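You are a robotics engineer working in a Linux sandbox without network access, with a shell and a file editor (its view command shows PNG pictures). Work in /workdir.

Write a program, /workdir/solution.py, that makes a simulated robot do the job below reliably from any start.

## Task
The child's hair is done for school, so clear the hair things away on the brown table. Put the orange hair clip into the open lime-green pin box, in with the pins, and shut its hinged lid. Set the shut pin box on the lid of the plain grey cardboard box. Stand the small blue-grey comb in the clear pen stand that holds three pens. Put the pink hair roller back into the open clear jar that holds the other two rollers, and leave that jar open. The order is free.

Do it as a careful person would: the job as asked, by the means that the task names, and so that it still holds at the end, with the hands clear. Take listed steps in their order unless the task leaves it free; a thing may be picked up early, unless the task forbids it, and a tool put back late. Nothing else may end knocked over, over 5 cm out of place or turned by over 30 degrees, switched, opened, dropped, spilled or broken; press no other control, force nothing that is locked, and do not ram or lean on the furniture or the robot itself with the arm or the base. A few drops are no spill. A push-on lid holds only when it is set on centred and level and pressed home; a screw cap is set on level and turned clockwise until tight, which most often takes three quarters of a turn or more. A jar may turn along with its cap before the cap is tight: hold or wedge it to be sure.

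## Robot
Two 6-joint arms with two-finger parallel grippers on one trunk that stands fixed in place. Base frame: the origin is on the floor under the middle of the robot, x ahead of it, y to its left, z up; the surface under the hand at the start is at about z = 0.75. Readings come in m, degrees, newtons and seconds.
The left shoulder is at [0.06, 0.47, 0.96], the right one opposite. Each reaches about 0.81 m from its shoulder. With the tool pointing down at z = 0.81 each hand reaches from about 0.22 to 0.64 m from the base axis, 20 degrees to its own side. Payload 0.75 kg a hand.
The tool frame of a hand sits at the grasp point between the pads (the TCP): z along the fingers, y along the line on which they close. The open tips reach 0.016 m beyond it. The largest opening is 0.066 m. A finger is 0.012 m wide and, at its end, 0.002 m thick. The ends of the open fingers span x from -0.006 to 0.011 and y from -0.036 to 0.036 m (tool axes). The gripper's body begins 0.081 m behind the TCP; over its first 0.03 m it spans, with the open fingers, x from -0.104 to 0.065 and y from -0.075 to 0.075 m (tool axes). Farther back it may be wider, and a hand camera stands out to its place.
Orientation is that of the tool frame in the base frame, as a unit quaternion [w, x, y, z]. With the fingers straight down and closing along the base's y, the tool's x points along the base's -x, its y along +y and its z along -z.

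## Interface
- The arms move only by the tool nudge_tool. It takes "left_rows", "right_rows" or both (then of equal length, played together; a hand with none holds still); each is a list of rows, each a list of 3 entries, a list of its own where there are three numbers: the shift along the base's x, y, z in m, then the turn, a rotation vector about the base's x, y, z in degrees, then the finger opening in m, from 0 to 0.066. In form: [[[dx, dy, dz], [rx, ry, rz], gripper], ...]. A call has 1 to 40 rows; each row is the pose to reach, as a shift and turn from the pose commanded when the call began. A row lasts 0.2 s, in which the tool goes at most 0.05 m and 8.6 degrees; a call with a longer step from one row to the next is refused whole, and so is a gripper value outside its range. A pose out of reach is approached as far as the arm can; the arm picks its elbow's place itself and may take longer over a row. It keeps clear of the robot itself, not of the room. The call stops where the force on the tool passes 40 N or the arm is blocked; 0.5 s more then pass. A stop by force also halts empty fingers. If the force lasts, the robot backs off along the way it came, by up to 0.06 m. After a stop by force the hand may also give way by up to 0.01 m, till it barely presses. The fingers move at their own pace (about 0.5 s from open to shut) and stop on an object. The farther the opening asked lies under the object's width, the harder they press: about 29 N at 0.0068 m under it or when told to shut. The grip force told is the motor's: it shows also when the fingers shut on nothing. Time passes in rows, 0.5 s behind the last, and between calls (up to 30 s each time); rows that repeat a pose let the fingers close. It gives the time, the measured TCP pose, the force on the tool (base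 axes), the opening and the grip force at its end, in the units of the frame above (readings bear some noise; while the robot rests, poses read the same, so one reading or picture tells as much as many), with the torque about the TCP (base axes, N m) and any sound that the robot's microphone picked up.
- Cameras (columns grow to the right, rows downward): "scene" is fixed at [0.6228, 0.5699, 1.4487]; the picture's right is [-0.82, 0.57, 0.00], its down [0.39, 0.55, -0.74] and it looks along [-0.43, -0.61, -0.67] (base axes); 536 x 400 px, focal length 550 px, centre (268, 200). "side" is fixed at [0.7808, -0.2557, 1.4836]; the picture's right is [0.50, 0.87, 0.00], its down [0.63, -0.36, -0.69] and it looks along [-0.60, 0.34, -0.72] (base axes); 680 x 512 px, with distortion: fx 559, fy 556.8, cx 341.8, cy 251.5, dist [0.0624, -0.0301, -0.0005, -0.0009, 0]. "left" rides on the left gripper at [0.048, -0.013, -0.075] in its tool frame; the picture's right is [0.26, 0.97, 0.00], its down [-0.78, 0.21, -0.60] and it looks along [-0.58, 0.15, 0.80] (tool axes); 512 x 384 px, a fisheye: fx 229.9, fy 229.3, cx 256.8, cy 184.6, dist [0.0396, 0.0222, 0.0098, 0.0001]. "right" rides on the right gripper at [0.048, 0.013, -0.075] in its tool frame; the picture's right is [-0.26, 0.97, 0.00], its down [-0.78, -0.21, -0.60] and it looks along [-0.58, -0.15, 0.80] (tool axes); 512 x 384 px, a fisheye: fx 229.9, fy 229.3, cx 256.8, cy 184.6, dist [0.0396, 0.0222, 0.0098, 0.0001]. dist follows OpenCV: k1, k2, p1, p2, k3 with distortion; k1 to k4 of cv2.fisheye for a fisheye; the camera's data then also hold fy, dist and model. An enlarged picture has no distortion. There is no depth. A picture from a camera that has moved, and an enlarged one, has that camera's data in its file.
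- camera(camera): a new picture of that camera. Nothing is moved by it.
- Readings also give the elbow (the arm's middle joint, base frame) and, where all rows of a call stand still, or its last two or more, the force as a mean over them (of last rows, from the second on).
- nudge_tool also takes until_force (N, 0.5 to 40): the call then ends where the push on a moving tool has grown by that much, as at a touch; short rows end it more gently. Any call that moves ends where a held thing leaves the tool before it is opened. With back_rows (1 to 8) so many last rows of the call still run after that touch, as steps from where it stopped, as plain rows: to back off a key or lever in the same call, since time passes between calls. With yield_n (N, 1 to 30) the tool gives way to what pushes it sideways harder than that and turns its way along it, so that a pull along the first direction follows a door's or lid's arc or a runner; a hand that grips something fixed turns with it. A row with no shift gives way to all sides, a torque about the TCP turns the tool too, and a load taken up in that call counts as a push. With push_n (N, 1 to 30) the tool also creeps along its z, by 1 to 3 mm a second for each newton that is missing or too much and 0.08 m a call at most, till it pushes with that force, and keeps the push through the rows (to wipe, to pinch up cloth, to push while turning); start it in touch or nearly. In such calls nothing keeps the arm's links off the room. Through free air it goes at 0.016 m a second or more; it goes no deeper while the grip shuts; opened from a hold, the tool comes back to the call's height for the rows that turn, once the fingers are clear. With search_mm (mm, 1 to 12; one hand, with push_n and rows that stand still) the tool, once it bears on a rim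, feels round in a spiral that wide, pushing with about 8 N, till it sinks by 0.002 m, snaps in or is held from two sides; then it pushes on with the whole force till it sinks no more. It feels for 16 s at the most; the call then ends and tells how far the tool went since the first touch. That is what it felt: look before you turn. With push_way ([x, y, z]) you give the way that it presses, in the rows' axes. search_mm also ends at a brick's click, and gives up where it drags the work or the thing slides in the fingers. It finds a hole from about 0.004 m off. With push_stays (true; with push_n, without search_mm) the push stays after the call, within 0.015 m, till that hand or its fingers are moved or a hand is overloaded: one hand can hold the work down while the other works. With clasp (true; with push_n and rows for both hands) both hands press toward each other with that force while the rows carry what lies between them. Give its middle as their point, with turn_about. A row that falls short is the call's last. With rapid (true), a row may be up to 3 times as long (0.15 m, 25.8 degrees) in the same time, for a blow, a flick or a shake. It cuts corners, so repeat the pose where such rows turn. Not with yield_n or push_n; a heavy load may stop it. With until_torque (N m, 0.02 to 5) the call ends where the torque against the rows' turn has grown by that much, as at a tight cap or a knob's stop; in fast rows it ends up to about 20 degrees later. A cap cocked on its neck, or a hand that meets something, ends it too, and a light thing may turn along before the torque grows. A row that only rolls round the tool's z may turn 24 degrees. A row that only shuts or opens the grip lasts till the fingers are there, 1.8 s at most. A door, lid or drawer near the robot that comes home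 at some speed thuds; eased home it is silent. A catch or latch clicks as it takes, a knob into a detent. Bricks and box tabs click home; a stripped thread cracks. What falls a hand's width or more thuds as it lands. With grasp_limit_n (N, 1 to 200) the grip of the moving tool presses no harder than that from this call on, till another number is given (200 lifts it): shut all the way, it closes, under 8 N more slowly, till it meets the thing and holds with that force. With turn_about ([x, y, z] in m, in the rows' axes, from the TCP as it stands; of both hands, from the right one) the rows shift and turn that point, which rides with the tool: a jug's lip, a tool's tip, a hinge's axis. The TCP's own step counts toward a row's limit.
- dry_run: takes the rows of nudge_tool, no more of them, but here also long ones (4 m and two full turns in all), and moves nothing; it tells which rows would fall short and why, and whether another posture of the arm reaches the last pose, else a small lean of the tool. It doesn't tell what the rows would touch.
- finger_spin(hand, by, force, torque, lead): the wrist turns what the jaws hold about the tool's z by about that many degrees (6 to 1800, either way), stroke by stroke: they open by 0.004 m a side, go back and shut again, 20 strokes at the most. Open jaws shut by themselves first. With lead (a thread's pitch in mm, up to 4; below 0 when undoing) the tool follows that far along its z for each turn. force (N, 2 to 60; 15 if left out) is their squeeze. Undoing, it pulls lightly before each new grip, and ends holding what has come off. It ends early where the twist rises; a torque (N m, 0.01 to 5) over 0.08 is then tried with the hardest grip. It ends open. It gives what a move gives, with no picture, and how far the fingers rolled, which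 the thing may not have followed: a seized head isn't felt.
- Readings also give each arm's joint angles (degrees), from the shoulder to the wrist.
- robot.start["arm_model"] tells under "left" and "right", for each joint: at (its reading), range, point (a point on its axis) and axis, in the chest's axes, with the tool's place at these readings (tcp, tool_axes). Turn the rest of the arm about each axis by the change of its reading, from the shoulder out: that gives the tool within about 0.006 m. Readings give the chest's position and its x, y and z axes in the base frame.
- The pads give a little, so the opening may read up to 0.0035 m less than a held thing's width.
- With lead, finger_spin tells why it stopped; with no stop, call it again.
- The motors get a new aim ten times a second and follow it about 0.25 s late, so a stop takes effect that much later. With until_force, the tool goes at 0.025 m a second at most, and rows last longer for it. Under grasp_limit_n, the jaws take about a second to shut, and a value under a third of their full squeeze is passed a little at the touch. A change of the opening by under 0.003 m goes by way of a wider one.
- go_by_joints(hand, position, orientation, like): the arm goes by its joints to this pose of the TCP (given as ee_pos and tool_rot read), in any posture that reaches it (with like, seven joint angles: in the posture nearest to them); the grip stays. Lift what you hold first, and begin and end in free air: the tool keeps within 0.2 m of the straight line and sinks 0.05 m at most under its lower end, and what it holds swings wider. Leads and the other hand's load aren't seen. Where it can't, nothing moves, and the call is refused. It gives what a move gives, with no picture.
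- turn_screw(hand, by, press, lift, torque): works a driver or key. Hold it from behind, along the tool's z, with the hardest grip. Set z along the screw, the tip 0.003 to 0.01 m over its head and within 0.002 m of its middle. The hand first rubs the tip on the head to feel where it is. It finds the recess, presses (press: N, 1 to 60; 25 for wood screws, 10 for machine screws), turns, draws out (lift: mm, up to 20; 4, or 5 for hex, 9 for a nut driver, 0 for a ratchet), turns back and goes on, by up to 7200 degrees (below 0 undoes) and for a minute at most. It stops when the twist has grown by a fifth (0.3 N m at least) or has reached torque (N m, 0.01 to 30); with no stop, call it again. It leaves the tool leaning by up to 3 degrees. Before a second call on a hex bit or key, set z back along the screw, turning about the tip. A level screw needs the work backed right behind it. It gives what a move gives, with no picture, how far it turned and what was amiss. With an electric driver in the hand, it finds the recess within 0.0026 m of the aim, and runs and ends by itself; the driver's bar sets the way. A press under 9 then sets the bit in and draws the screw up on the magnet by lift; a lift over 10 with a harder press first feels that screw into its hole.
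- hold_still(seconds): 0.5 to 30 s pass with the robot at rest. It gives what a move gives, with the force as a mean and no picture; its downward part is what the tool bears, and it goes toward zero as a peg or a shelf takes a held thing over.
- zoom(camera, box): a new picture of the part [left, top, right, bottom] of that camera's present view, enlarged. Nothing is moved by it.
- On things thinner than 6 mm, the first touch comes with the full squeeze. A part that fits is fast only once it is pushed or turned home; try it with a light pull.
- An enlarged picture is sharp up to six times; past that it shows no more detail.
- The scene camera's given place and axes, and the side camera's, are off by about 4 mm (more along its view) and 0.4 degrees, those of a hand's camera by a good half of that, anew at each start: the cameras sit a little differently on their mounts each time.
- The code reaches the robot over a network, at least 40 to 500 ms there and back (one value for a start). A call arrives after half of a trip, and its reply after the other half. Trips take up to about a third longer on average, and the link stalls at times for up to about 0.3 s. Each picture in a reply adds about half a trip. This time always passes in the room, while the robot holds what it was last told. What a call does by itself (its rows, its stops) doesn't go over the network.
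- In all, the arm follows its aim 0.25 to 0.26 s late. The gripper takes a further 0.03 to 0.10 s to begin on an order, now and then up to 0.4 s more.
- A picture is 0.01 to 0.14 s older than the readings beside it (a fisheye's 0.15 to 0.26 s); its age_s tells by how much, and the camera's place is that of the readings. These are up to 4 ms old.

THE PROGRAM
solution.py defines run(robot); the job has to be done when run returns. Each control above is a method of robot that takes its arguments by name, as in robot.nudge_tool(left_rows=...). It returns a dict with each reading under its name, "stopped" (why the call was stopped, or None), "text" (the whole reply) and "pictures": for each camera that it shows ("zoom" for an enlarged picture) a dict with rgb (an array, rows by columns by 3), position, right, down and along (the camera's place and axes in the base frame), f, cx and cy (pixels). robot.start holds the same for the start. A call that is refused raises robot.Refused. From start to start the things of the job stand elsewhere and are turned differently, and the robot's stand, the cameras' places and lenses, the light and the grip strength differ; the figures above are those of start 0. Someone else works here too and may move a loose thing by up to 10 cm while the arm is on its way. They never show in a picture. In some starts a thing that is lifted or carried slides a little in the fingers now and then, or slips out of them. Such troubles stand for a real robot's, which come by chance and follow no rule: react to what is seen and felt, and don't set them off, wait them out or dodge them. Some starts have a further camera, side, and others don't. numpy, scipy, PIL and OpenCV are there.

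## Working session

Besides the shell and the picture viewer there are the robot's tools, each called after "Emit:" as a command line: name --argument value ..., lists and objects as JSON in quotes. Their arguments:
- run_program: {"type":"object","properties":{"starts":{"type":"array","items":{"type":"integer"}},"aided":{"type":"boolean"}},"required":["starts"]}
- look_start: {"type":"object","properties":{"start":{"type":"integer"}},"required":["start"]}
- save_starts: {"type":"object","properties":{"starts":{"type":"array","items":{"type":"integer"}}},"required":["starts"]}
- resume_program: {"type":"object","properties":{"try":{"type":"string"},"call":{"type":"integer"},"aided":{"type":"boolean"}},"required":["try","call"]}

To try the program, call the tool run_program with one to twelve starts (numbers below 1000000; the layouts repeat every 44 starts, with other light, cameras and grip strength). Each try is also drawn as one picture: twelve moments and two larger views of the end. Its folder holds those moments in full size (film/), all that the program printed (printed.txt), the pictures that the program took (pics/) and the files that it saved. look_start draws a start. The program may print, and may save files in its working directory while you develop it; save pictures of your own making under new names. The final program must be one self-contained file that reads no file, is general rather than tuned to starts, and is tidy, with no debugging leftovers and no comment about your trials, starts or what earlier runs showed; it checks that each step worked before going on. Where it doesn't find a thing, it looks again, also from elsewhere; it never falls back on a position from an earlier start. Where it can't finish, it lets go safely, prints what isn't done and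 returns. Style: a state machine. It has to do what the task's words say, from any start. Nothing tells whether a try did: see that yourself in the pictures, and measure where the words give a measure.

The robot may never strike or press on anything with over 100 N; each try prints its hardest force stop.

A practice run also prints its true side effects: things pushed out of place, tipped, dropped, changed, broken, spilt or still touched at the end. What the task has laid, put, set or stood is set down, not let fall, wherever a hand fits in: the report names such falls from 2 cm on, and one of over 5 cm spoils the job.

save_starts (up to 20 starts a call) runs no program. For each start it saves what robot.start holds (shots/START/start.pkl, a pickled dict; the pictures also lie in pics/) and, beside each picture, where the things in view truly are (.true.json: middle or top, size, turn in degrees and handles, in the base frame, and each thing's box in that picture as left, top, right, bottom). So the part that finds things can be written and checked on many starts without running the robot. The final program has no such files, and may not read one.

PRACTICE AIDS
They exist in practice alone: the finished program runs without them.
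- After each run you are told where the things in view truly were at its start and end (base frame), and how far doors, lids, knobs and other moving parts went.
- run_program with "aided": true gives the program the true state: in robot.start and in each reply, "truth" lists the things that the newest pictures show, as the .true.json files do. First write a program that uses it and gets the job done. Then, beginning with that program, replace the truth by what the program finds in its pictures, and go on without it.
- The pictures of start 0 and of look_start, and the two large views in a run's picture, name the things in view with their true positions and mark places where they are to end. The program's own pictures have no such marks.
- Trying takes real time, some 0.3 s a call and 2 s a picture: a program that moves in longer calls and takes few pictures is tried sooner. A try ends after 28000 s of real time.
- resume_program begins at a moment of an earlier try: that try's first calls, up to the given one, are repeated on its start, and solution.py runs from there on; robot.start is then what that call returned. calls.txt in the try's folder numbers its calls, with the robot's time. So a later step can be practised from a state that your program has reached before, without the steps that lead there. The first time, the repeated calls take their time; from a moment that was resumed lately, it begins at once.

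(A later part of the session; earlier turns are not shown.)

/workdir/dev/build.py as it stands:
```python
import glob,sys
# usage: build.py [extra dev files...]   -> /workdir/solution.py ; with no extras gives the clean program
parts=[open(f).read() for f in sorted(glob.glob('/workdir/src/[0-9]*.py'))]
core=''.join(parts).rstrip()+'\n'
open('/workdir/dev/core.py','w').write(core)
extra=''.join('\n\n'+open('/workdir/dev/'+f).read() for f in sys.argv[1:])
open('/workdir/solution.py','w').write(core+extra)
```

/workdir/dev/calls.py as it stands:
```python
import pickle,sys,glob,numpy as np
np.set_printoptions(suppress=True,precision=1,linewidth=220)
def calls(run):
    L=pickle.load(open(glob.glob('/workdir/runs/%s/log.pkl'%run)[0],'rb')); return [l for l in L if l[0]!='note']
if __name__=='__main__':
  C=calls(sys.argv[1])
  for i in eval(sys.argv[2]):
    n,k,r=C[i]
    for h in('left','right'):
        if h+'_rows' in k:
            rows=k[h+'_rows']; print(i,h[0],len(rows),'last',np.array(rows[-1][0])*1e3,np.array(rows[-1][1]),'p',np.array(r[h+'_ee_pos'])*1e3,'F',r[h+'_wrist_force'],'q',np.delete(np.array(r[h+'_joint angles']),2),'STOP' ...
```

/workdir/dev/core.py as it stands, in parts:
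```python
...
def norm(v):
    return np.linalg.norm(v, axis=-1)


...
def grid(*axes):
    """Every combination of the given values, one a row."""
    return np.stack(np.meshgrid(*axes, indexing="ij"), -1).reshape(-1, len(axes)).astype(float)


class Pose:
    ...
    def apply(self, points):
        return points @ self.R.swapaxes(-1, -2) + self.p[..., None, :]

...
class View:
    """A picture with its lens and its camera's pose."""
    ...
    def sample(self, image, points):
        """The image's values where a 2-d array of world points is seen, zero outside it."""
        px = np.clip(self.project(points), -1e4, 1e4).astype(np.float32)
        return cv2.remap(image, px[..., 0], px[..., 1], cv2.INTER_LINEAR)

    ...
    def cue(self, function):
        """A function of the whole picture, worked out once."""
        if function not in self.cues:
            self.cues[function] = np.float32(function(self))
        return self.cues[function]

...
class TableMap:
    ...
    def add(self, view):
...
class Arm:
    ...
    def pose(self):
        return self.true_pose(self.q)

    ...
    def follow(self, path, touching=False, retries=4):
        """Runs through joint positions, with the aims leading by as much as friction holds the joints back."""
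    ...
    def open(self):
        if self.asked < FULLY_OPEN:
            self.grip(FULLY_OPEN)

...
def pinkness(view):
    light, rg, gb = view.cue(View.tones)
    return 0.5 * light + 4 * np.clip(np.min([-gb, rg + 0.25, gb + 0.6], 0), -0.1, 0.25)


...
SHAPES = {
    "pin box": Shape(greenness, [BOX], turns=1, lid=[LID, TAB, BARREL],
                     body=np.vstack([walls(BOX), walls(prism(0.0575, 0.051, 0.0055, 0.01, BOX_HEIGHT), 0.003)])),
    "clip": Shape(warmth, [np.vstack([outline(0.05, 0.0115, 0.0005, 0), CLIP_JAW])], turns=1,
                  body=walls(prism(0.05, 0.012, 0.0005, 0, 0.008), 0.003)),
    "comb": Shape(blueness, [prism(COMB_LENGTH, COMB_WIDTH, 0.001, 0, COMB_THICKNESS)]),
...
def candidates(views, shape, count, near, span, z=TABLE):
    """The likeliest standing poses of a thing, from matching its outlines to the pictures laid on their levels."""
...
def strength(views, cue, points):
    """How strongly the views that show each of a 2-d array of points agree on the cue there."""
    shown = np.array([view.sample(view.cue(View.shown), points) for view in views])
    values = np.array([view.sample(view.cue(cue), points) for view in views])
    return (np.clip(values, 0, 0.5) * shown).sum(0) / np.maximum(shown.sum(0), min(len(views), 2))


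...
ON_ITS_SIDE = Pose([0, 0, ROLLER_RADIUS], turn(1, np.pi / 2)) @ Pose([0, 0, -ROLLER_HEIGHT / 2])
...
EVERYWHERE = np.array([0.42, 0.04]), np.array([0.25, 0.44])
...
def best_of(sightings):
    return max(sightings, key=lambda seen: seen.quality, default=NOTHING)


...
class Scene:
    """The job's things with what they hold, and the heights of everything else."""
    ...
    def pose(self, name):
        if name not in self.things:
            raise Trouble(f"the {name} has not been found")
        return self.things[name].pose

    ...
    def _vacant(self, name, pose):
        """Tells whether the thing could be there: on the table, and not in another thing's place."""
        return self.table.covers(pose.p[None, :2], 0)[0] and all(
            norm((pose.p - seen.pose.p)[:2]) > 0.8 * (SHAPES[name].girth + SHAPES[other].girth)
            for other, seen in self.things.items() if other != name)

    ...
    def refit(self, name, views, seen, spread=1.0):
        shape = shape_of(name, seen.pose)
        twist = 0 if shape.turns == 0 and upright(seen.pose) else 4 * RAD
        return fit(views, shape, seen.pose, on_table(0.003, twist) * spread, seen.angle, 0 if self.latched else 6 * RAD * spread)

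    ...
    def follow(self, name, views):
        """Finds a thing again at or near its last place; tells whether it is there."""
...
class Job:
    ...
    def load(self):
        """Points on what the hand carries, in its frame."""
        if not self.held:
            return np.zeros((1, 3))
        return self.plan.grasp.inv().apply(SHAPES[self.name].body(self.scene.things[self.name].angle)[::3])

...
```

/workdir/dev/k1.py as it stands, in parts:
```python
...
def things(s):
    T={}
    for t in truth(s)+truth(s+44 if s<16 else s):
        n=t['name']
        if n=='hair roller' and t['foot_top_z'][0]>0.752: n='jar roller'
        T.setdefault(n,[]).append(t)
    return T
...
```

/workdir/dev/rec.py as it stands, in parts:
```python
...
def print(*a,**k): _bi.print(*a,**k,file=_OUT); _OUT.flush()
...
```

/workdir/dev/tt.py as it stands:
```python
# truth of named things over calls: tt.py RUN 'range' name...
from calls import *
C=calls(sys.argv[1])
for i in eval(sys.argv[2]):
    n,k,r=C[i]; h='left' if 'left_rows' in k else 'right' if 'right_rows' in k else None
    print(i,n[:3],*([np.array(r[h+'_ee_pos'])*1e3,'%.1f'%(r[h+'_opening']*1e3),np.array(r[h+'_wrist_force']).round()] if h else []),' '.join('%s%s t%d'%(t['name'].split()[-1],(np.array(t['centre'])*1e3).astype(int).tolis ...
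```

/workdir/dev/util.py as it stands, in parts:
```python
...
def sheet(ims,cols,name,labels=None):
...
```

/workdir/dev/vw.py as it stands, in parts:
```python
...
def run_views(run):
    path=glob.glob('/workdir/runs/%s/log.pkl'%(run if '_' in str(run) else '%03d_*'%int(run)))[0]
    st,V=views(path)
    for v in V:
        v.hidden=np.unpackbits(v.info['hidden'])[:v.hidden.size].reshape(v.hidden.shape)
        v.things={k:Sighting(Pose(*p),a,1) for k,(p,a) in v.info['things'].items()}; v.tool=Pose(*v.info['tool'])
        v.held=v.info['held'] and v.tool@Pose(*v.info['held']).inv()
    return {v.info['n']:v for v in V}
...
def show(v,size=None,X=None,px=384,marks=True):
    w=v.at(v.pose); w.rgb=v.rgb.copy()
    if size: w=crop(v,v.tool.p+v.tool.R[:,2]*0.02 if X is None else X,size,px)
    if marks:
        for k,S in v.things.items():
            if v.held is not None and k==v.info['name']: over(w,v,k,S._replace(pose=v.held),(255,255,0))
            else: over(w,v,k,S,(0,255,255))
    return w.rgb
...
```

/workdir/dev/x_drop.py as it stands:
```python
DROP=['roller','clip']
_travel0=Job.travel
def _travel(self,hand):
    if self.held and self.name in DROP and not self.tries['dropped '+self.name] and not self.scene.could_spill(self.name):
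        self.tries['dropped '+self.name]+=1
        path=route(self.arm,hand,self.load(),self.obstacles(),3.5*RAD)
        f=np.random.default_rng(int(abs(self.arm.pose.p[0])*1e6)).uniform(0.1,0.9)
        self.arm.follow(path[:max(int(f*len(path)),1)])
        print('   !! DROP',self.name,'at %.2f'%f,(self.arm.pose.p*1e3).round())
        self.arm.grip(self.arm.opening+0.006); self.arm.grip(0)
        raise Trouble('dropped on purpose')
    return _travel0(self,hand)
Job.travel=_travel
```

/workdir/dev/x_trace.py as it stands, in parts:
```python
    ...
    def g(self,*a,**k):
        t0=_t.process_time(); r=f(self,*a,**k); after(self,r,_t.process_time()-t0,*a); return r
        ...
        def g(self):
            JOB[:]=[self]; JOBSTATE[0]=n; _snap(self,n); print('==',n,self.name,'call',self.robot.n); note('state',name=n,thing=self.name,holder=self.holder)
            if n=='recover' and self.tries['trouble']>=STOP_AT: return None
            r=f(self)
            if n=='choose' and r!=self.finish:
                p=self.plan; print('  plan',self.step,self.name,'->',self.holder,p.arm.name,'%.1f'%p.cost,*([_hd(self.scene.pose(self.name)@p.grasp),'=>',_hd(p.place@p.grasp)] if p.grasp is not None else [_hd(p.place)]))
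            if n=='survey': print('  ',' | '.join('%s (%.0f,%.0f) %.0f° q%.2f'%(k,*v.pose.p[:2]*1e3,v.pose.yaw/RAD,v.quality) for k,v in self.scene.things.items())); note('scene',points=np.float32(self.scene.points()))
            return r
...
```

Emit:
run_program --starts '[42,37,12,28]' --aided true

```text
start 42: the program ran to its end; ended at 722 s after 332 calls; force stops 0; side effects: none; picture: runs/036_start42/film.png
truly, at the start (base frame, m): orange hair clip middle [0.258, -0.165, 0.751], turned 51.0 degrees; pin box middle [0.425, -0.041, 0.76], turned 172.0 degrees; pin box lid middle [0.42, -0.081, 0.799], turned to 101.1 degrees (shut 0.0, open 115.0); gift box lid middle [0.54, 0.04, 0.811], turned -90.0 degrees; fine comb middle [0.251, 0.2, 0.751], turned -90.0 degrees; pen stand middle [0.42, 0.23, 0.788], turned -90.0 degrees; hair roller middle [0.227, -0.06, 0.78], turned -101.0 degrees; roller jar middle [0.4, 0.1, 0.794], turned -90.0 degrees; pen middle [0.413, 0.203, 0.811], turned -91.0 degrees; hair roller middle [0.392, 0.114, 0.784], turned -145.0 degrees; pen middle [0.413, 0.236, 0.812], turned -87.0 degrees; hair roller middle [0.415, 0.1, 0.784], turned -145.0 degrees; pen middle [0.43, 0.242, 0.808], turned -89.0 degrees; orange hair clip jaw middle [0.26, -0.163, 0.758], turned to -0.0 degrees (shut 0.0, open 26.0); hair pin middle [0.428, -0.027, 0.755], turned 167.0 degrees; hair pin middle [0.425, -0.041, 0.755], turned 172.0 degrees
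truly, at the end (base frame, m): orange hair clip middle [0.542, 0.038, 0.82], turned 135.0 degrees; pin box middle [0.543, 0.04, 0.823], turned -179.0 degrees; pin box lid middle [0.543, 0.04, 0.837], turned to -0.0 degrees (shut 0.0, open 115.0); gift box lid middle [0.54, 0.04, 0.811], turned -90.0 degrees; fine comb middle [0.405, 0.226, 0.801], turned -87.0 degrees; pen stand middle [0.42, 0.23, 0.788], turned -90.0 degrees; hair roller middle [0.273, -0.021, 0.761], turned -64.0 degrees; roller jar middle [0.4, 0.1, 0.794], turned -90.0 degrees; pen middle [0.414, 0.235, 0.813], turned -82.0 degrees; pen middle [0.43, 0.242, 0.808], turned -89.0 degrees; folded notice middle [0.523, 0.444, 0.765], its own corners [[0.44, 0.408, 0.75], [0.46, 0.392, 0.807], [0.561, 0.516, 0.807], [0.541, 0.533, 0.75]], 53% lying open; pen middle [0.413, 0.203, 0.811], turned -91.0 degrees; hair piece middle [0.51, -0.325, 0.753], its own corners [[0.491, -0.185, 0.753], [0.471, -0.425, 0.753], [0.543, -0.465, 0.753], [0.529, -0.185, 0.753]], 100% lying open; hairbrush middle [0.598, -0.358, 0.77], turned -90.0 degrees; charging plug middle [0.524, 0.245, 0.753], turned 141.0 degrees; phone middle [0.596, 0.353, 0.754], turned 141.0 degrees
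truly, parts that move: pin box lid turns from 0 (shut) to 115 (open) degrees: 101.1 at the start, 0 to 101.1 on the way, -0 at the end; orange hair clip jaw turns from 0 (shut) to 26 (open) degrees: -0 at the start, -0 to -0 on the way, -0 at the end; section clip jaw turns from 0 (shut) to 26 (open) degrees: -0 at the start, -0 to -0 on the way, -0 at the end

start 37: the program ran to its end; ended at 794 s after 342 calls; force stops 0; side effects: none; picture: runs/036_start37/film.png
truly, at the start (base frame, m): orange hair clip middle [0.595, -0.244, 0.751], turned 124.0 degrees; pin box middle [0.536, -0.12, 0.76], turned -153.0 degrees; pin box lid middle [0.553, -0.155, 0.799], turned to 101.1 degrees (shut 0.0, open 115.0); gift box lid middle [0.601, 0.163, 0.811], turned -45.0 degrees; fine comb middle [0.284, 0.071, 0.751], turned -45.0 degrees; pen stand middle [0.382, 0.212, 0.788], turned -45.0 degrees; hair roller middle [0.378, -0.073, 0.78], turned 20.0 degrees; roller jar middle [0.46, 0.106, 0.794], turned -45.0 degrees; pen middle [0.396, 0.188, 0.811], turned -46.0 degrees; pen middle [0.373, 0.211, 0.812], turned -42.0 degrees; pen middle [0.381, 0.228, 0.808], turned -44.0 degrees; hair roller middle [0.445, 0.11, 0.784], turned -100.0 degrees; hair roller middle [0.471, 0.117, 0.784], turned -100.0 degrees; charging plug middle [0.445, 0.296, 0.753], turned -174.0 degrees; hair pin middle [0.529, -0.107, 0.755], turned -158.0 degrees; gift box middle [0.601, 0.163, 0.779], turned -45.0 degrees
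truly, at the end (base frame, m): orange hair clip middle [0.602, 0.165, 0.82], turned 162.0 degrees; pin box middle [0.601, 0.162, 0.823], turned -165.0 degrees; pin box lid middle [0.601, 0.163, 0.837], turned to -0.0 degrees (shut 0.0, open 115.0); gift box lid middle [0.601, 0.163, 0.811], turned -45.0 degrees; fine comb middle [0.376, 0.197, 0.801], turned -44.0 degrees; pen stand middle [0.382, 0.212, 0.788], turned -45.0 degrees; hair roller middle [0.465, 0.095, 0.784], turned 26.0 degrees; roller jar middle [0.46, 0.106, 0.794], turned -44.0 degrees; folded notice middle [0.304, 0.436, 0.765], its own corners [[0.27, 0.352, 0.75], [0.295, 0.355, 0.807], [0.279, 0.514, 0.807], [0.253, 0.511, 0.75]], 53% lying open; phone middle [0.419, 0.423, 0.754], turned -174.0 degrees; pen middle [0.381, 0.228, 0.808], turned -44.0 degrees; pen middle [0.373, 0.212, 0.813], turned -41.0 degrees; charging plug middle [0.445, 0.296, 0.753], turned -174.0 degrees; pen middle [0.396, 0.189, 0.812], turned -46.0 degrees; radio tuning knob middle [0.662, 0.443, 0.777], turned to 0.0 degrees (shut 0.0, open 270.0)
truly, parts that move: pin box lid turns from 0 (shut) to 115 (open) degrees: 101.1 at the start, -0 to 101.1 on the way, -0 at the end; orange hair clip jaw turns from 0 (shut) to 26 (open) degrees: -0 at the start, -0 to -0 on the way, -0 at the end; radio tuning knob turns from 0 (shut) to 270 (open) degrees: 0 at the start, 0 to 0 on the way, 0 at the end

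start 12: the program ran to its end; ended at 801 s after 344 calls; force stops 0; side effects: none; picture: runs/036_start12/film.png
truly, at the start (base frame, m): orange hair clip middle [0.375, -0.285, 0.751], turned -152.0 degrees; pin box middle [0.432, -0.003, 0.76], turned 86.0 degrees; pin box lid middle [0.392, 0.0, 0.799], turned to 101.1 degrees (shut 0.0, open 115.0); gift box lid middle [0.54, 0.04, 0.811], turned -90.0 degrees; fine comb middle [0.251, 0.2, 0.751], turned -90.0 degrees; pen stand middle [0.42, 0.23, 0.788], turned -90.0 degrees; hair roller middle [0.292, 0.074, 0.78], turned -41.0 degrees; roller jar middle [0.4, 0.1, 0.794], turned -90.0 degrees; pen middle [0.413, 0.203, 0.811], turned -91.0 degrees; pen middle [0.413, 0.236, 0.812], turned -87.0 degrees; pen middle [0.43, 0.242, 0.808], turned -89.0 degrees; hair roller middle [0.392, 0.114, 0.784], turned -145.0 degrees; hair roller middle [0.415, 0.1, 0.784], turned -145.0 degrees; charging plug middle [0.524, 0.245, 0.753], turned 141.0 degrees; hair pin middle [0.418, -0.002, 0.755], turned 91.0 degrees; hair pin middle [0.432, -0.003, 0.755], turned 86.0 degrees
truly, at the end (base frame, m): orange hair clip middle [0.543, 0.044, 0.82], turned 104.0 degrees; pin box middle [0.542, 0.043, 0.823], turned 75.0 degrees; pin box lid middle [0.543, 0.043, 0.837], turned to 0.1 degrees (shut 0.0, open 115.0); gift box lid middle [0.54, 0.04, 0.811], turned -90.0 degrees; fine comb middle [0.405, 0.221, 0.805], turned -90.0 degrees; pen stand middle [0.42, 0.23, 0.788], turned -90.0 degrees; hair roller middle [0.332, 0.068, 0.761], turned -54.0 degrees; roller jar middle [0.4, 0.1, 0.794], turned -90.0 degrees; pen middle [0.414, 0.236, 0.813], turned -86.0 degrees; pen middle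 [0.43, 0.242, 0.808], turned -89.0 degrees; folded notice middle [0.523, 0.444, 0.765], its own corners [[0.44, 0.408, 0.75], [0.46, 0.392, 0.807], [0.561, 0.516, 0.807], [0.541, 0.533, 0.75]], 53% lying open; pen middle [0.413, 0.203, 0.812], turned -93.0 degrees; hair piece middle [0.51, -0.325, 0.753], its own corners [[0.491, -0.185, 0.753], [0.471, -0.425, 0.753], [0.543, -0.465, 0.753], [0.529, -0.185, 0.753]], 100% lying open; hairbrush middle [0.598, -0.358, 0.77], turned -90.0 degrees; charging plug middle [0.524, 0.245, 0.753], turned 141.0 degrees; phone middle [0.596, 0.353, 0.754], turned 141.0 degrees
truly, parts that move: pin box lid turns from 0 (shut) to 115 (open) degrees: 101.1 at the start, 0 to 101.1 on the way, 0.1 at the end; orange hair clip jaw turns from 0 (shut) to 26 (open) degrees: -0 at the start, -0 to -0 on the way, -0 at the end; section clip jaw turns from 0 (shut) to 26 (open) degrees: -0 at the start, -0 to -0 on the way, -0 at the end

start 28: the program ran to its end; ended at 825 s after 385 calls; force stops 0; side effects: none; picture: runs/036_start28/film.png
truly, at the start (base frame, m): orange hair clip middle [0.534, -0.105, 0.751], turned 51.0 degrees; pin box middle [0.425, -0.047, 0.76], turned -164.0 degrees; pin box lid middle [0.436, -0.085, 0.799], turned to 101.1 degrees (shut 0.0, open 115.0); gift box lid middle [0.566, 0.128, 0.811], turned -45.0 degrees; fine comb middle [0.248, 0.036, 0.751], turned -45.0 degrees; pen stand middle [0.346, 0.177, 0.788], turned -45.0 degrees; hair roller middle [0.51, -0.143, 0.78], turned -39.0 degrees; roller jar middle [0.424, 0.071, 0.794], turned -45.0 degrees; pen middle [0.36, 0.153, 0.811], turned -46.0 degrees; pen middle [0.337, 0.176, 0.812], turned -42.0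 degrees; pen middle [0.345, 0.193, 0.808], turned -44.0 degrees; hair roller middle [0.409, 0.075, 0.784], turned -99.0 degrees; hair roller middle [0.435, 0.082, 0.784], turned -99.0 degrees; hair pin middle [0.421, -0.033, 0.755], turned -169.0 degrees; hair pin middle [0.425, -0.046, 0.755], turned -164.0 degrees; charging plug middle [0.409, 0.261, 0.753], turned -174.0 degrees
truly, at the end (base frame, m): orange hair clip middle [0.567, 0.124, 0.82], turned -122.0 degrees; pin box middle [0.567, 0.126, 0.823], turned -165.0 degrees; pin box lid middle [0.567, 0.126, 0.837], turned to -0.0 degrees (shut 0.0, open 115.0); gift box lid middle [0.566, 0.127, 0.811], turned -45.0 degrees; fine comb middle [0.339, 0.163, 0.801], turned -42.0 degrees; pen stand middle [0.346, 0.177, 0.788], turned -45.0 degrees; hair roller middle [0.428, 0.057, 0.784], turned 50.0 degrees; roller jar middle [0.424, 0.071, 0.794], turned -45.0 degrees; folded notice middle [0.269, 0.401, 0.765], its own corners [[0.234, 0.317, 0.75], [0.26, 0.32, 0.807], [0.243, 0.479, 0.807], [0.218, 0.476, 0.75]], 53% lying open; phone middle [0.384, 0.388, 0.754], turned -174.0 degrees; pen middle [0.345, 0.192, 0.808], turned -44.0 degrees; charging plug middle [0.409, 0.261, 0.753], turned -174.0 degrees; pen middle [0.338, 0.177, 0.813], turned -40.0 degrees; pen middle [0.36, 0.153, 0.812], turned -47.0 degrees; trinket box lid middle [0.692, 0.5, 0.904], turned to -0.0 degrees (shut 0.0, open 105.0); trinket box middle [0.692, 0.5, 0.877], turned 9.0 degrees
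truly, parts that move: pin box lid turns from 0 (shut) to 115 (open) degrees: 101.1 at the start, 0 to 102.2 on the way, -0 at the end; trinket box lid turns from 0 (shut) to 105 (open) degrees: -0 at the start, -0 to -0 on the way, -0 at the end; orange hair clip jaw turns from 0 (shut) to 26 (open) degrees: -0 at the start, -0 to -0 on the way, -0 at the end; radio tuning knob turns from 0 (shut) to 270 (open) degrees: 0 at the start, 0 to 0 on the way, 0 at the end; card wallet flap turns from 0 (shut) to 170 (open) degrees: -0 at the start, -0 to -0 on the way, -0 at the end; radio volume knob turns from 0 (shut) to 270 (open) degrees: 0 at the start, 0 to 0 on the way, 0 at the end
```

```bash
cd /workdir/dev; python3 rep.py 36 | cut -c1-260 | uniq | awk '!s[$0]++'; sed -n '/DROP roller/,/== pick comb/p' ../runs/036_start42/out.txt | cut -c1-250 | head -40
```

```text
##### 036_start12
  roller>jar l5.5
      !! DROP roller at 0.31 [290. 68. 888.]
      ~~ 41 heard thud
      Trouble: dropped on purpose
      follow roller #63 LOST [0. 0.] 0.0° q0.50
  comb>stand l3.3 | clip>pin r3.5
      >> #114-115 orange hair clip [ 4. -6. 0.] yaw -152.0 -150.0 tilt 0
      !! DROP clip at 0.17 [ 375. -295. 837.]
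      stowed roller False
      pin box (429,-8) 86° q0.41 | grey box (537,36) 0° q0.47 | jar (397,96) 0° q0.50 | stand (417,226) -0° q0.37 | clip (376,-295) 32° q0.66 | roller (667,
  clip>pin r3.5
      hold #167 SLID 11.4 q 0.40 0.51 0.53 [ 1.6 0.5 -6.8] 4.6°
  pin box>lid r0.5
      follow pin box #200 [ 5. -0.1] 0.2° q0.49 lid 0.5
  pin box>grey r4.8
      Trouble: no way is seen to put the roller into the jar
      follow grey box #260 [-0.3 1.7] 0.4° q0.23
      grey box (537,37) 0° q0.23 | jar (397,96) 0° q0.44 | stand (417,226) -1° q0.41 | roller (667,-370) 97° q0.36
      follow grey box #278 [-0.3 -0.3] 0.1° q0.23
      grey box (536,37) 0° q0.23 | jar (397,96) 0° q0.52 | stand (417,226) -1° q0.37 | roller (666,-370) 97° q0.26
      follow grey box #302 [ 0.3 -0.3] 0.2° q0.22
      grey box (537,36) 1° q0.22 | jar (397,96) 0° q0.43 | stand (417,226) -1° q0.41 | roller (665,-372) 96° q0.37
      follow grey box #320 [-0.4 0.8] 0.2° q0.23
      grey box (536,37) 1° q0.23 | jar (397,96) 0° q0.52 | stand (417,226) 0° q0.37 | roller (667,-372) 96° q0.27
      follow grey box #344 [-0.1 -0.3] -0.1° q0.23
      grey box (536,37) 1° q0.23 | jar (397,96) 0° q0.43 | stand (417,226) -0° q0.41 | roller (666,-373) 96° q0.38
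      Not done: put the roller into the jar
      real 812 s, cpu 117 s, calls 345 looks 71F 78F 80F 207 215F
##### 036_start28
  roller> r9.1
      !! DROP roller at 0.74 [317. -24. 916.]
      ~~ 42 heard thud
      follow roller #64 LOST [0. 0.] 0.0° q0.38
  roller> r10.8
      follow roller #71 [-0.4 -1.2] -1.4° q0.22
      hold #82 SLID 21.3 q 0.20 0.43 0.41 [ 2.8 -0.2 -0.4] -2.0°
  roller>jar l5.2 | comb>stand l3.3 | clip>pin r3.7
      >> #190-191 orange hair clip [ 4. -4. 2.] yaw 51.0 51.0 tilt 3
      !! DROP clip at 0.62 [459. -66. 872.]
      follow clip #219 [-47.9 114.8] 83.0° q0.59
      pin box (420,-46) -165° q0.43 | grey box (560,129) 45° q0.47 | jar (419,73) 0° q0.44 | stand (341,180) 45° q0.40 | clip (485,8) -46° q0.59
  pin box> r5.8
      lowered #245 err [ 2.4 3.3 -0.7] 1.1°
  clip> r15.6 | clip>pin r3.3
      lowered #313 err [-2. -1.3 -5.3] 0.3°
  pin box>lid r0.8 | pin box>grey l4.8
      real 833 s, cpu 111 s, calls 386 looks 67 71F 77F 79F 144 270
##### 036_start37
  roller>jar l5.3
      !! DROP roller at 0.59 [422. -21. 897.]
      follow roller #64 [41.7 55.7] 0.0° q0.40
  roller>jar l5.2 | comb>stand l3.0 | clip>pin r3.1
      >> #144-145 orange hair clip [ 45. -83. 0.] yaw 124.0 123.0 tilt 0
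      follow clip #146 [-45.5 85. ] -109.5° q0.31
  clip> r10.5
      follow clip #151 LOST [0. 0.] 0.0° q0.31
      follow clip #152 LOST [0. 0.] 0.0° q0.31
      Trouble: the clip is no longer where it was
      follow clip #171 LOST [0. 0.] 0.0° q0.31
      pin box (537,-123) -153° q0.44 | grey box (600,161) 45° q0.48 | jar (461,103) 0° q0.42 | stand (382,208) 45° q0.41 | clip (641,-328) -58° q0.62
  clip>pin r4.2
      !! DROP clip at 0.17 [ 642. -327. 822.]
      pin box (537,-122) -153° q0.44 | grey box (601,161) 45° q0.48 | jar (461,103) 0° q0.44 | stand (383,209) 46° q0.45 | clip (644,-329) -58° q0.53
  clip>pin r7.3 | pin box>lid r0.5 | pin box> r8.6 | pin box>grey l4.7
      real 788 s, cpu 74 s, calls 343 looks 11F 55F 116 163F 206F 316 323F
##### 036_start42
  roller>jar l5.6
      !! DROP roller at 0.57 [312. -0. 885.]
      follow roller #64 LOST [0. 0.] 0.0° q0.55
  comb>stand l3.3 | clip>pin r3.0
      >> #115-116 orange hair clip [-6. 5. 0.] yaw 51.0 53.0 tilt 0
      !! DROP clip at 0.11 [ 252. -155. 837.]
      ~~ 122 heard thud
      follow clip #144 [-7.8 4.4] 0.5° q0.54
      pin box (427,-38) 172° q0.45 | grey box (541,44) 0° q0.46 | jar (402,103) 0° q0.46 | stand (422,233) 0° q0.41 | clip (252,-155) -128° q0.54 | roller (
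  clip>pin r2.9 | pin box>lid r0.4 | pin box>grey l4.5
      lowered #224 err [ 2.7 -1.3 1.3] 1.5°
      follow grey box #252 [-1.1 0.3] 1.4° q0.20
      grey box (540,44) 2° q0.20 | jar (402,103) 0° q0.44 | stand (422,234) 0° q0.44 | roller (668,-361) 96° q0.36
      follow grey box #271 [ 0.9 -0.8] -0.1° q0.23
      grey box (541,44) 1° q0.23 | jar (402,104) 0° q0.53 | stand (422,233) -0° q0.42 | roller (669,-358) 96° q0.30
      follow grey box #295 [-0.8 0.7] -0.0° q0.21
      grey box (540,44) 1° q0.21 | jar (402,103) 0° q0.44 | stand (422,233) -0° q0.44 | roller (668,-359) 96° q0.35
      follow grey box #313 [ 0.8 -0.7] -0.2° q0.22
      grey box (541,44) 1° q0.22 | jar (402,103) 0° q0.45 | stand (422,233) -1° q0.41 | roller (670,-361) 96° q0.31
      follow grey box #332 [-0.8 0.8] 0.2° q0.21
      grey box (540,45) 1° q0.21 | jar (402,103) 0° q0.44 | stand (422,233) -0° q0.44 | roller (669,-360) 96° q0.36
      real 762 s, cpu 114 s, calls 333 looks 72 80F
   !! DROP roller at 0.57 [312.  -0. 885.]
   ~~ 42 heard thud
  grip #43 0.1 z 135.1
Trouble: dropped on purpose
== recover roller call 43
  grip #44 0.1 z 135.3
== survey roller call 45
  follow pin box #64  [-0.5 -0.9] -0.2° q0.46 lid 98.9
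  follow grey box #64  [0.3 0.1] 0.1° q0.46 
  follow jar #64  [-0.   0.8] 0.0° q0.44 
  follow stand #64  [-0.   0.4] -0.0° q0.44 
  follow comb #64  [-0.3  0.6] -1.1° q0.46 
  follow clip #64  [ 0.  -0.3] -1.0° q0.43 
  follow roller #64 LOST [0. 0.] 0.0° q0.55 
  rings 2 [15.1 -0.1 -7.7 14. ]
   pin box (426,-38) 172° q0.46 | grey box (540,44) 0° q0.46 | jar (402,103) 0° q0.44 | stand (422,233) -0° q0.44 | comb (254,203) -1° q0.46 | clip (260,-160) -128° q0.43 | roller (669,-361) 96° q0.36
== choose roller call 64
  plan comb comb -> stand left 3.3 (292,202,1) tilt 10 az 179 cam dn => (409,224,107) tilt 70 az -0 cam up
== pick comb call 64
```

```bash
cd /workdir/dev; cat > v3.py <<'E'
# v3.py RUN,first,last,x,y,z,size ... : raw crops of the located views in a call range
from vw import *
ims=[];lab=[]
for spec in sys.argv[1:]:
    run,a,b,x,y,z,size=spec.split(','); V=run_views(run); X=np.array([float(x),float(y),float(z)])
    N=[n for n in sorted(V) if int(a)<=n<=int(b)]
    N=sorted(sorted(N,key=lambda n:-V[n].sample(V[n].cue(View.shown),X+grid(*[[-.02,0,.02]]*2,[0])[None]).mean()/norm(V[n].pose.p-X))[:4])
    for n in N: ims.append(show(V[n],float(size),X,px=190,marks=False)); lab.append('%s #%d'%(run[-2:],n))
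sheet(ims,8,'../v/a.png',lab)
E
python3 tt.py 036_start28 'range(60,84,4)' 'hair roller' | cut -c1-400 | head; python3 v3.py 036_start42,45,64,0.273,-0.021,0.761,0.13 036_start42,45,64,0.669,-0.361,0.761,0.2 036_start12,45,64,0.332,0.068,0.761,0.13 036_start37,145,152,0.55,-0.16,0.761,0.2 036_start28,45,82,0.31,-0.03,0.761,0.2
```

```text
60 cam roller[360,-54,761]t90roller[435,82,784]t0roller[409,75,784]t0 ['left']
64 cam roller[360,-54,761]t90 
68 nud [305.8 -14.2 831.8] 43.9 [ 0. -3.  4.] roller[360,-54,761]t90roller[409,75,784]t0roller[435,82,784]t0 
72 nud [338.  -34.8 785.2] 43.9 [ -7. -19.   5.] roller[360,-54,761]t90roller[409,75,784]t0roller[435,82,784]t0 
76 nud [337.8 -35.  771.7] 21.3 [-2. -5.  4.] roller[360,-55,761]t90roller[409,75,784]t0roller[435,82,784]t0 
80 nud [325.5 -12.2 843.7] 21.3 [2. 2. 5.] roller[327,-4,818]t179roller[409,75,784]t0roller[435,82,784]t0 
```

View /workdir/v/a.png

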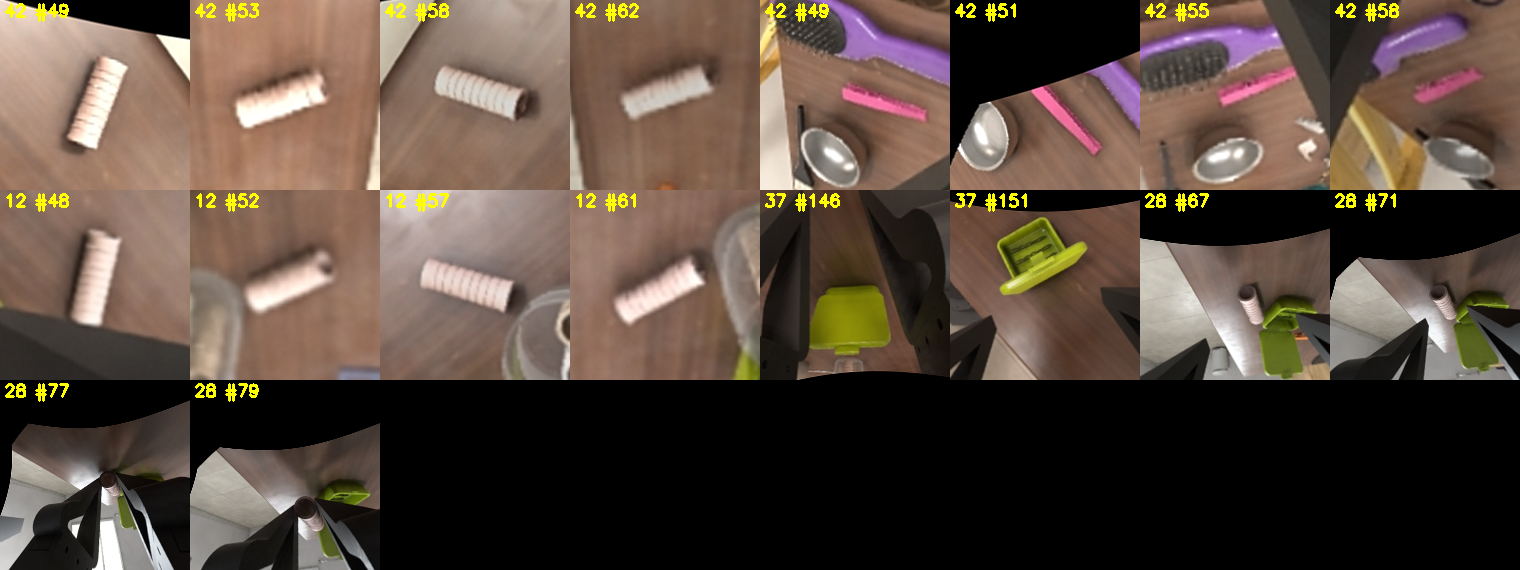

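```bash
cd /workdir/dev; cat > s13.py <<'E'
from vw import *
def nth_survey(run,a,b):
    V=run_views(run); C=[l for l in pickle.load(open('/workdir/runs/%s/log.pkl'%run,'rb')) if l[0]!='note']
    W=[v for n,v in sorted(V.items()) if v.info['ok'] and a<=n<=b]; T={}
    for i in range(a,b+1):
        for t in C[i][2].get('truth') or []:
            if not(t['name']=='hair roller' and t['foot_top_z'][0]>0.752): T[t['name']]=t
    return W,T
def p0(v): return pinkness(v)
def p1(v):
    light, rg, gb = v.cue(View.tones); return 0.5 * light + 4 * np.clip(np.min([-gb, rg + 0.25, gb + 0.6, 0.1-rg], 0), -0.1, 0.25)
def p2(v):
    light, rg, gb = v.cue(View.tones); return 1.2 * light + 4 * np.clip(np.min([-gb, rg + 0.25, gb + 0.6, 0.1-rg], 0), -0.1, 0.25)
def p3(v):
    light, rg, gb = v.cue(View.tones); return 1.2 * light + 4 * np.clip(np.min([-gb, rg + 0.32, gb + 0.4, 0.1-rg], 0), -0.1, 0.15)
def p4(v):
    light, rg, gb = v.cue(View.tones); return 4*np.clip(np.min([0.5*light, 0.05-gb, 2*(rg+0.35), 0.1-rg, gb+0.45],0),0,0.25)
def p5(v): return 0.5*v.cue(View.tones)[0]+p4(v)
if __name__=='__main__':
  for run,a,b in (('036_start42',45,64),('036_start12',44,63),('036_start28',45,64),('036_start42',253,271),('036_start12',242,260)):
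    W,T=nth_survey(run,a,b); S=Scene(); out=''; [S.table.add(v) for v in W]; S.things={k:s for k,s in W[0].things.items() if k!='roller'}; c=T['hair roller']['centre'][:2]
    for cn in sys.argv[1:]:
        SHAPES['roller'].cue=SHAPES['lying roller'].cue=globals()[cn]
        G=[g for g in candidates(W,SHAPES['lying roller'],8,*EVERYWHERE) if S._vacant('roller',g.pose)][:5]
        F=[S.refit('roller',W,g._replace(pose=g.pose@ON_ITS_SIDE),1.5) for g in G]; D=[norm(g.pose.p[:2]-c) for g in G]
        t=best_of([f for f,d in zip(F,D) if d<0.015]); f=best_of([f for f,d in zip(F,D) if d>0.06])
        out+=' | %s #%s %.2f/%.2f %s'%(cn,np.argmin(D),t.quality,f.quality,(f.pose.p[:2]*1e3).round().astype(int))
    print(run,out,flush=True)
E
export OMP_NUM_THREADS=1; python3 build.py x_trace.py x_drop.py rec.py; (python3 s13.py p0 p1 p2 > /tmp/a.txt & python3 s13.py p3 p4 p5 > /tmp/b.txt; wait); cat /tmp/a.txt /tmp/b.txt; python3 - <<'E'
from vw import *
V=run_views('036_start37'); v=V[146]; S=Scene(); S.table.top[:]=1; S.things=dict(v.things); print(S.follow('clip',[v]),S.things['clip'].quality,S.pose('clip').p)
P=grid(np.linspace(-.018,.018,7),[-.002,0.002],[0.007])
print(strength([v],orangeness,S.pose('clip').apply(P)[None]).mean())
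D=pickle.load(open('/tmp/clipviews.pkl','rb'))
print(np.sort([strength([v],orangeness,v.things['clip'].pose.apply(P)[None]).mean() for r,n,v in D if v.held is None]).round(2)[:20])
E
```

```text
036_start42  | p0 #4 0.32/0.37 [ 668 -362] | p1 #2 0.32/0.24 [ 558 -346] | p2 #0 0.49/0.33 [ 598 -312]
036_start12  | p0 #0 0.38/0.40 [ 666 -374] | p1 #0 0.38/0.22 [ 555 -358] | p2 #0 0.53/0.30 [ 555 -351]
036_start28  | p0 #0 0.36/0.12 [415 216] | p1 #0 0.35/0.12 [415 216] | p2 #0 0.49/0.23 [292 326]
036_start42  | p0 #0 0.37/0.31 [ 667 -341] | p1 #0 0.37/0.22 [ 581 -314] | p2 #0 0.53/0.36 [ 599 -317]
036_start12  | p0 #0 0.39/0.39 [ 666 -372] | p1 #0 0.39/0.22 [ 554 -356] | p2 #0 0.53/0.31 [ 555 -349]
036_start42  | p3 #0 0.53/0.33 [ 560 -339] | p4 #0 0.35/0.00 [0 0] | p5 #0 0.47/0.00 [0 0]
036_start12  | p3 #0 0.54/0.31 [ 555 -351] | p4 #0 0.30/0.00 [0 0] | p5 #0 0.44/0.00 [0 0]
036_start28  | p3 #0 0.49/0.24 [291 326] | p4 #0 0.27/0.17 [291 326] | p5 #0 0.41/0.22 [291 326]
036_start42  | p3 #0 0.57/0.28 [ 560 -337] | p4 #0 0.44/0.00 [0 0] | p5 #0 0.54/0.19 [ 599 -318]
036_start12  | p3 #0 0.55/0.31 [ 555 -349] | p4 #0 0.30/0.00 [0 0] | p5 #0 0.45/0.00 [0 0]
True 0.31150797660941476 [ 0.55 -0.16  0.75]
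0.48475924
[0.   0.05 0.07 0.07 0.11 0.11 0.12 0.15 0.16 0.17 0.18 0.18 0.19 0.2  0.2  0.22 0.23 0.23 0.24 0.25]
```

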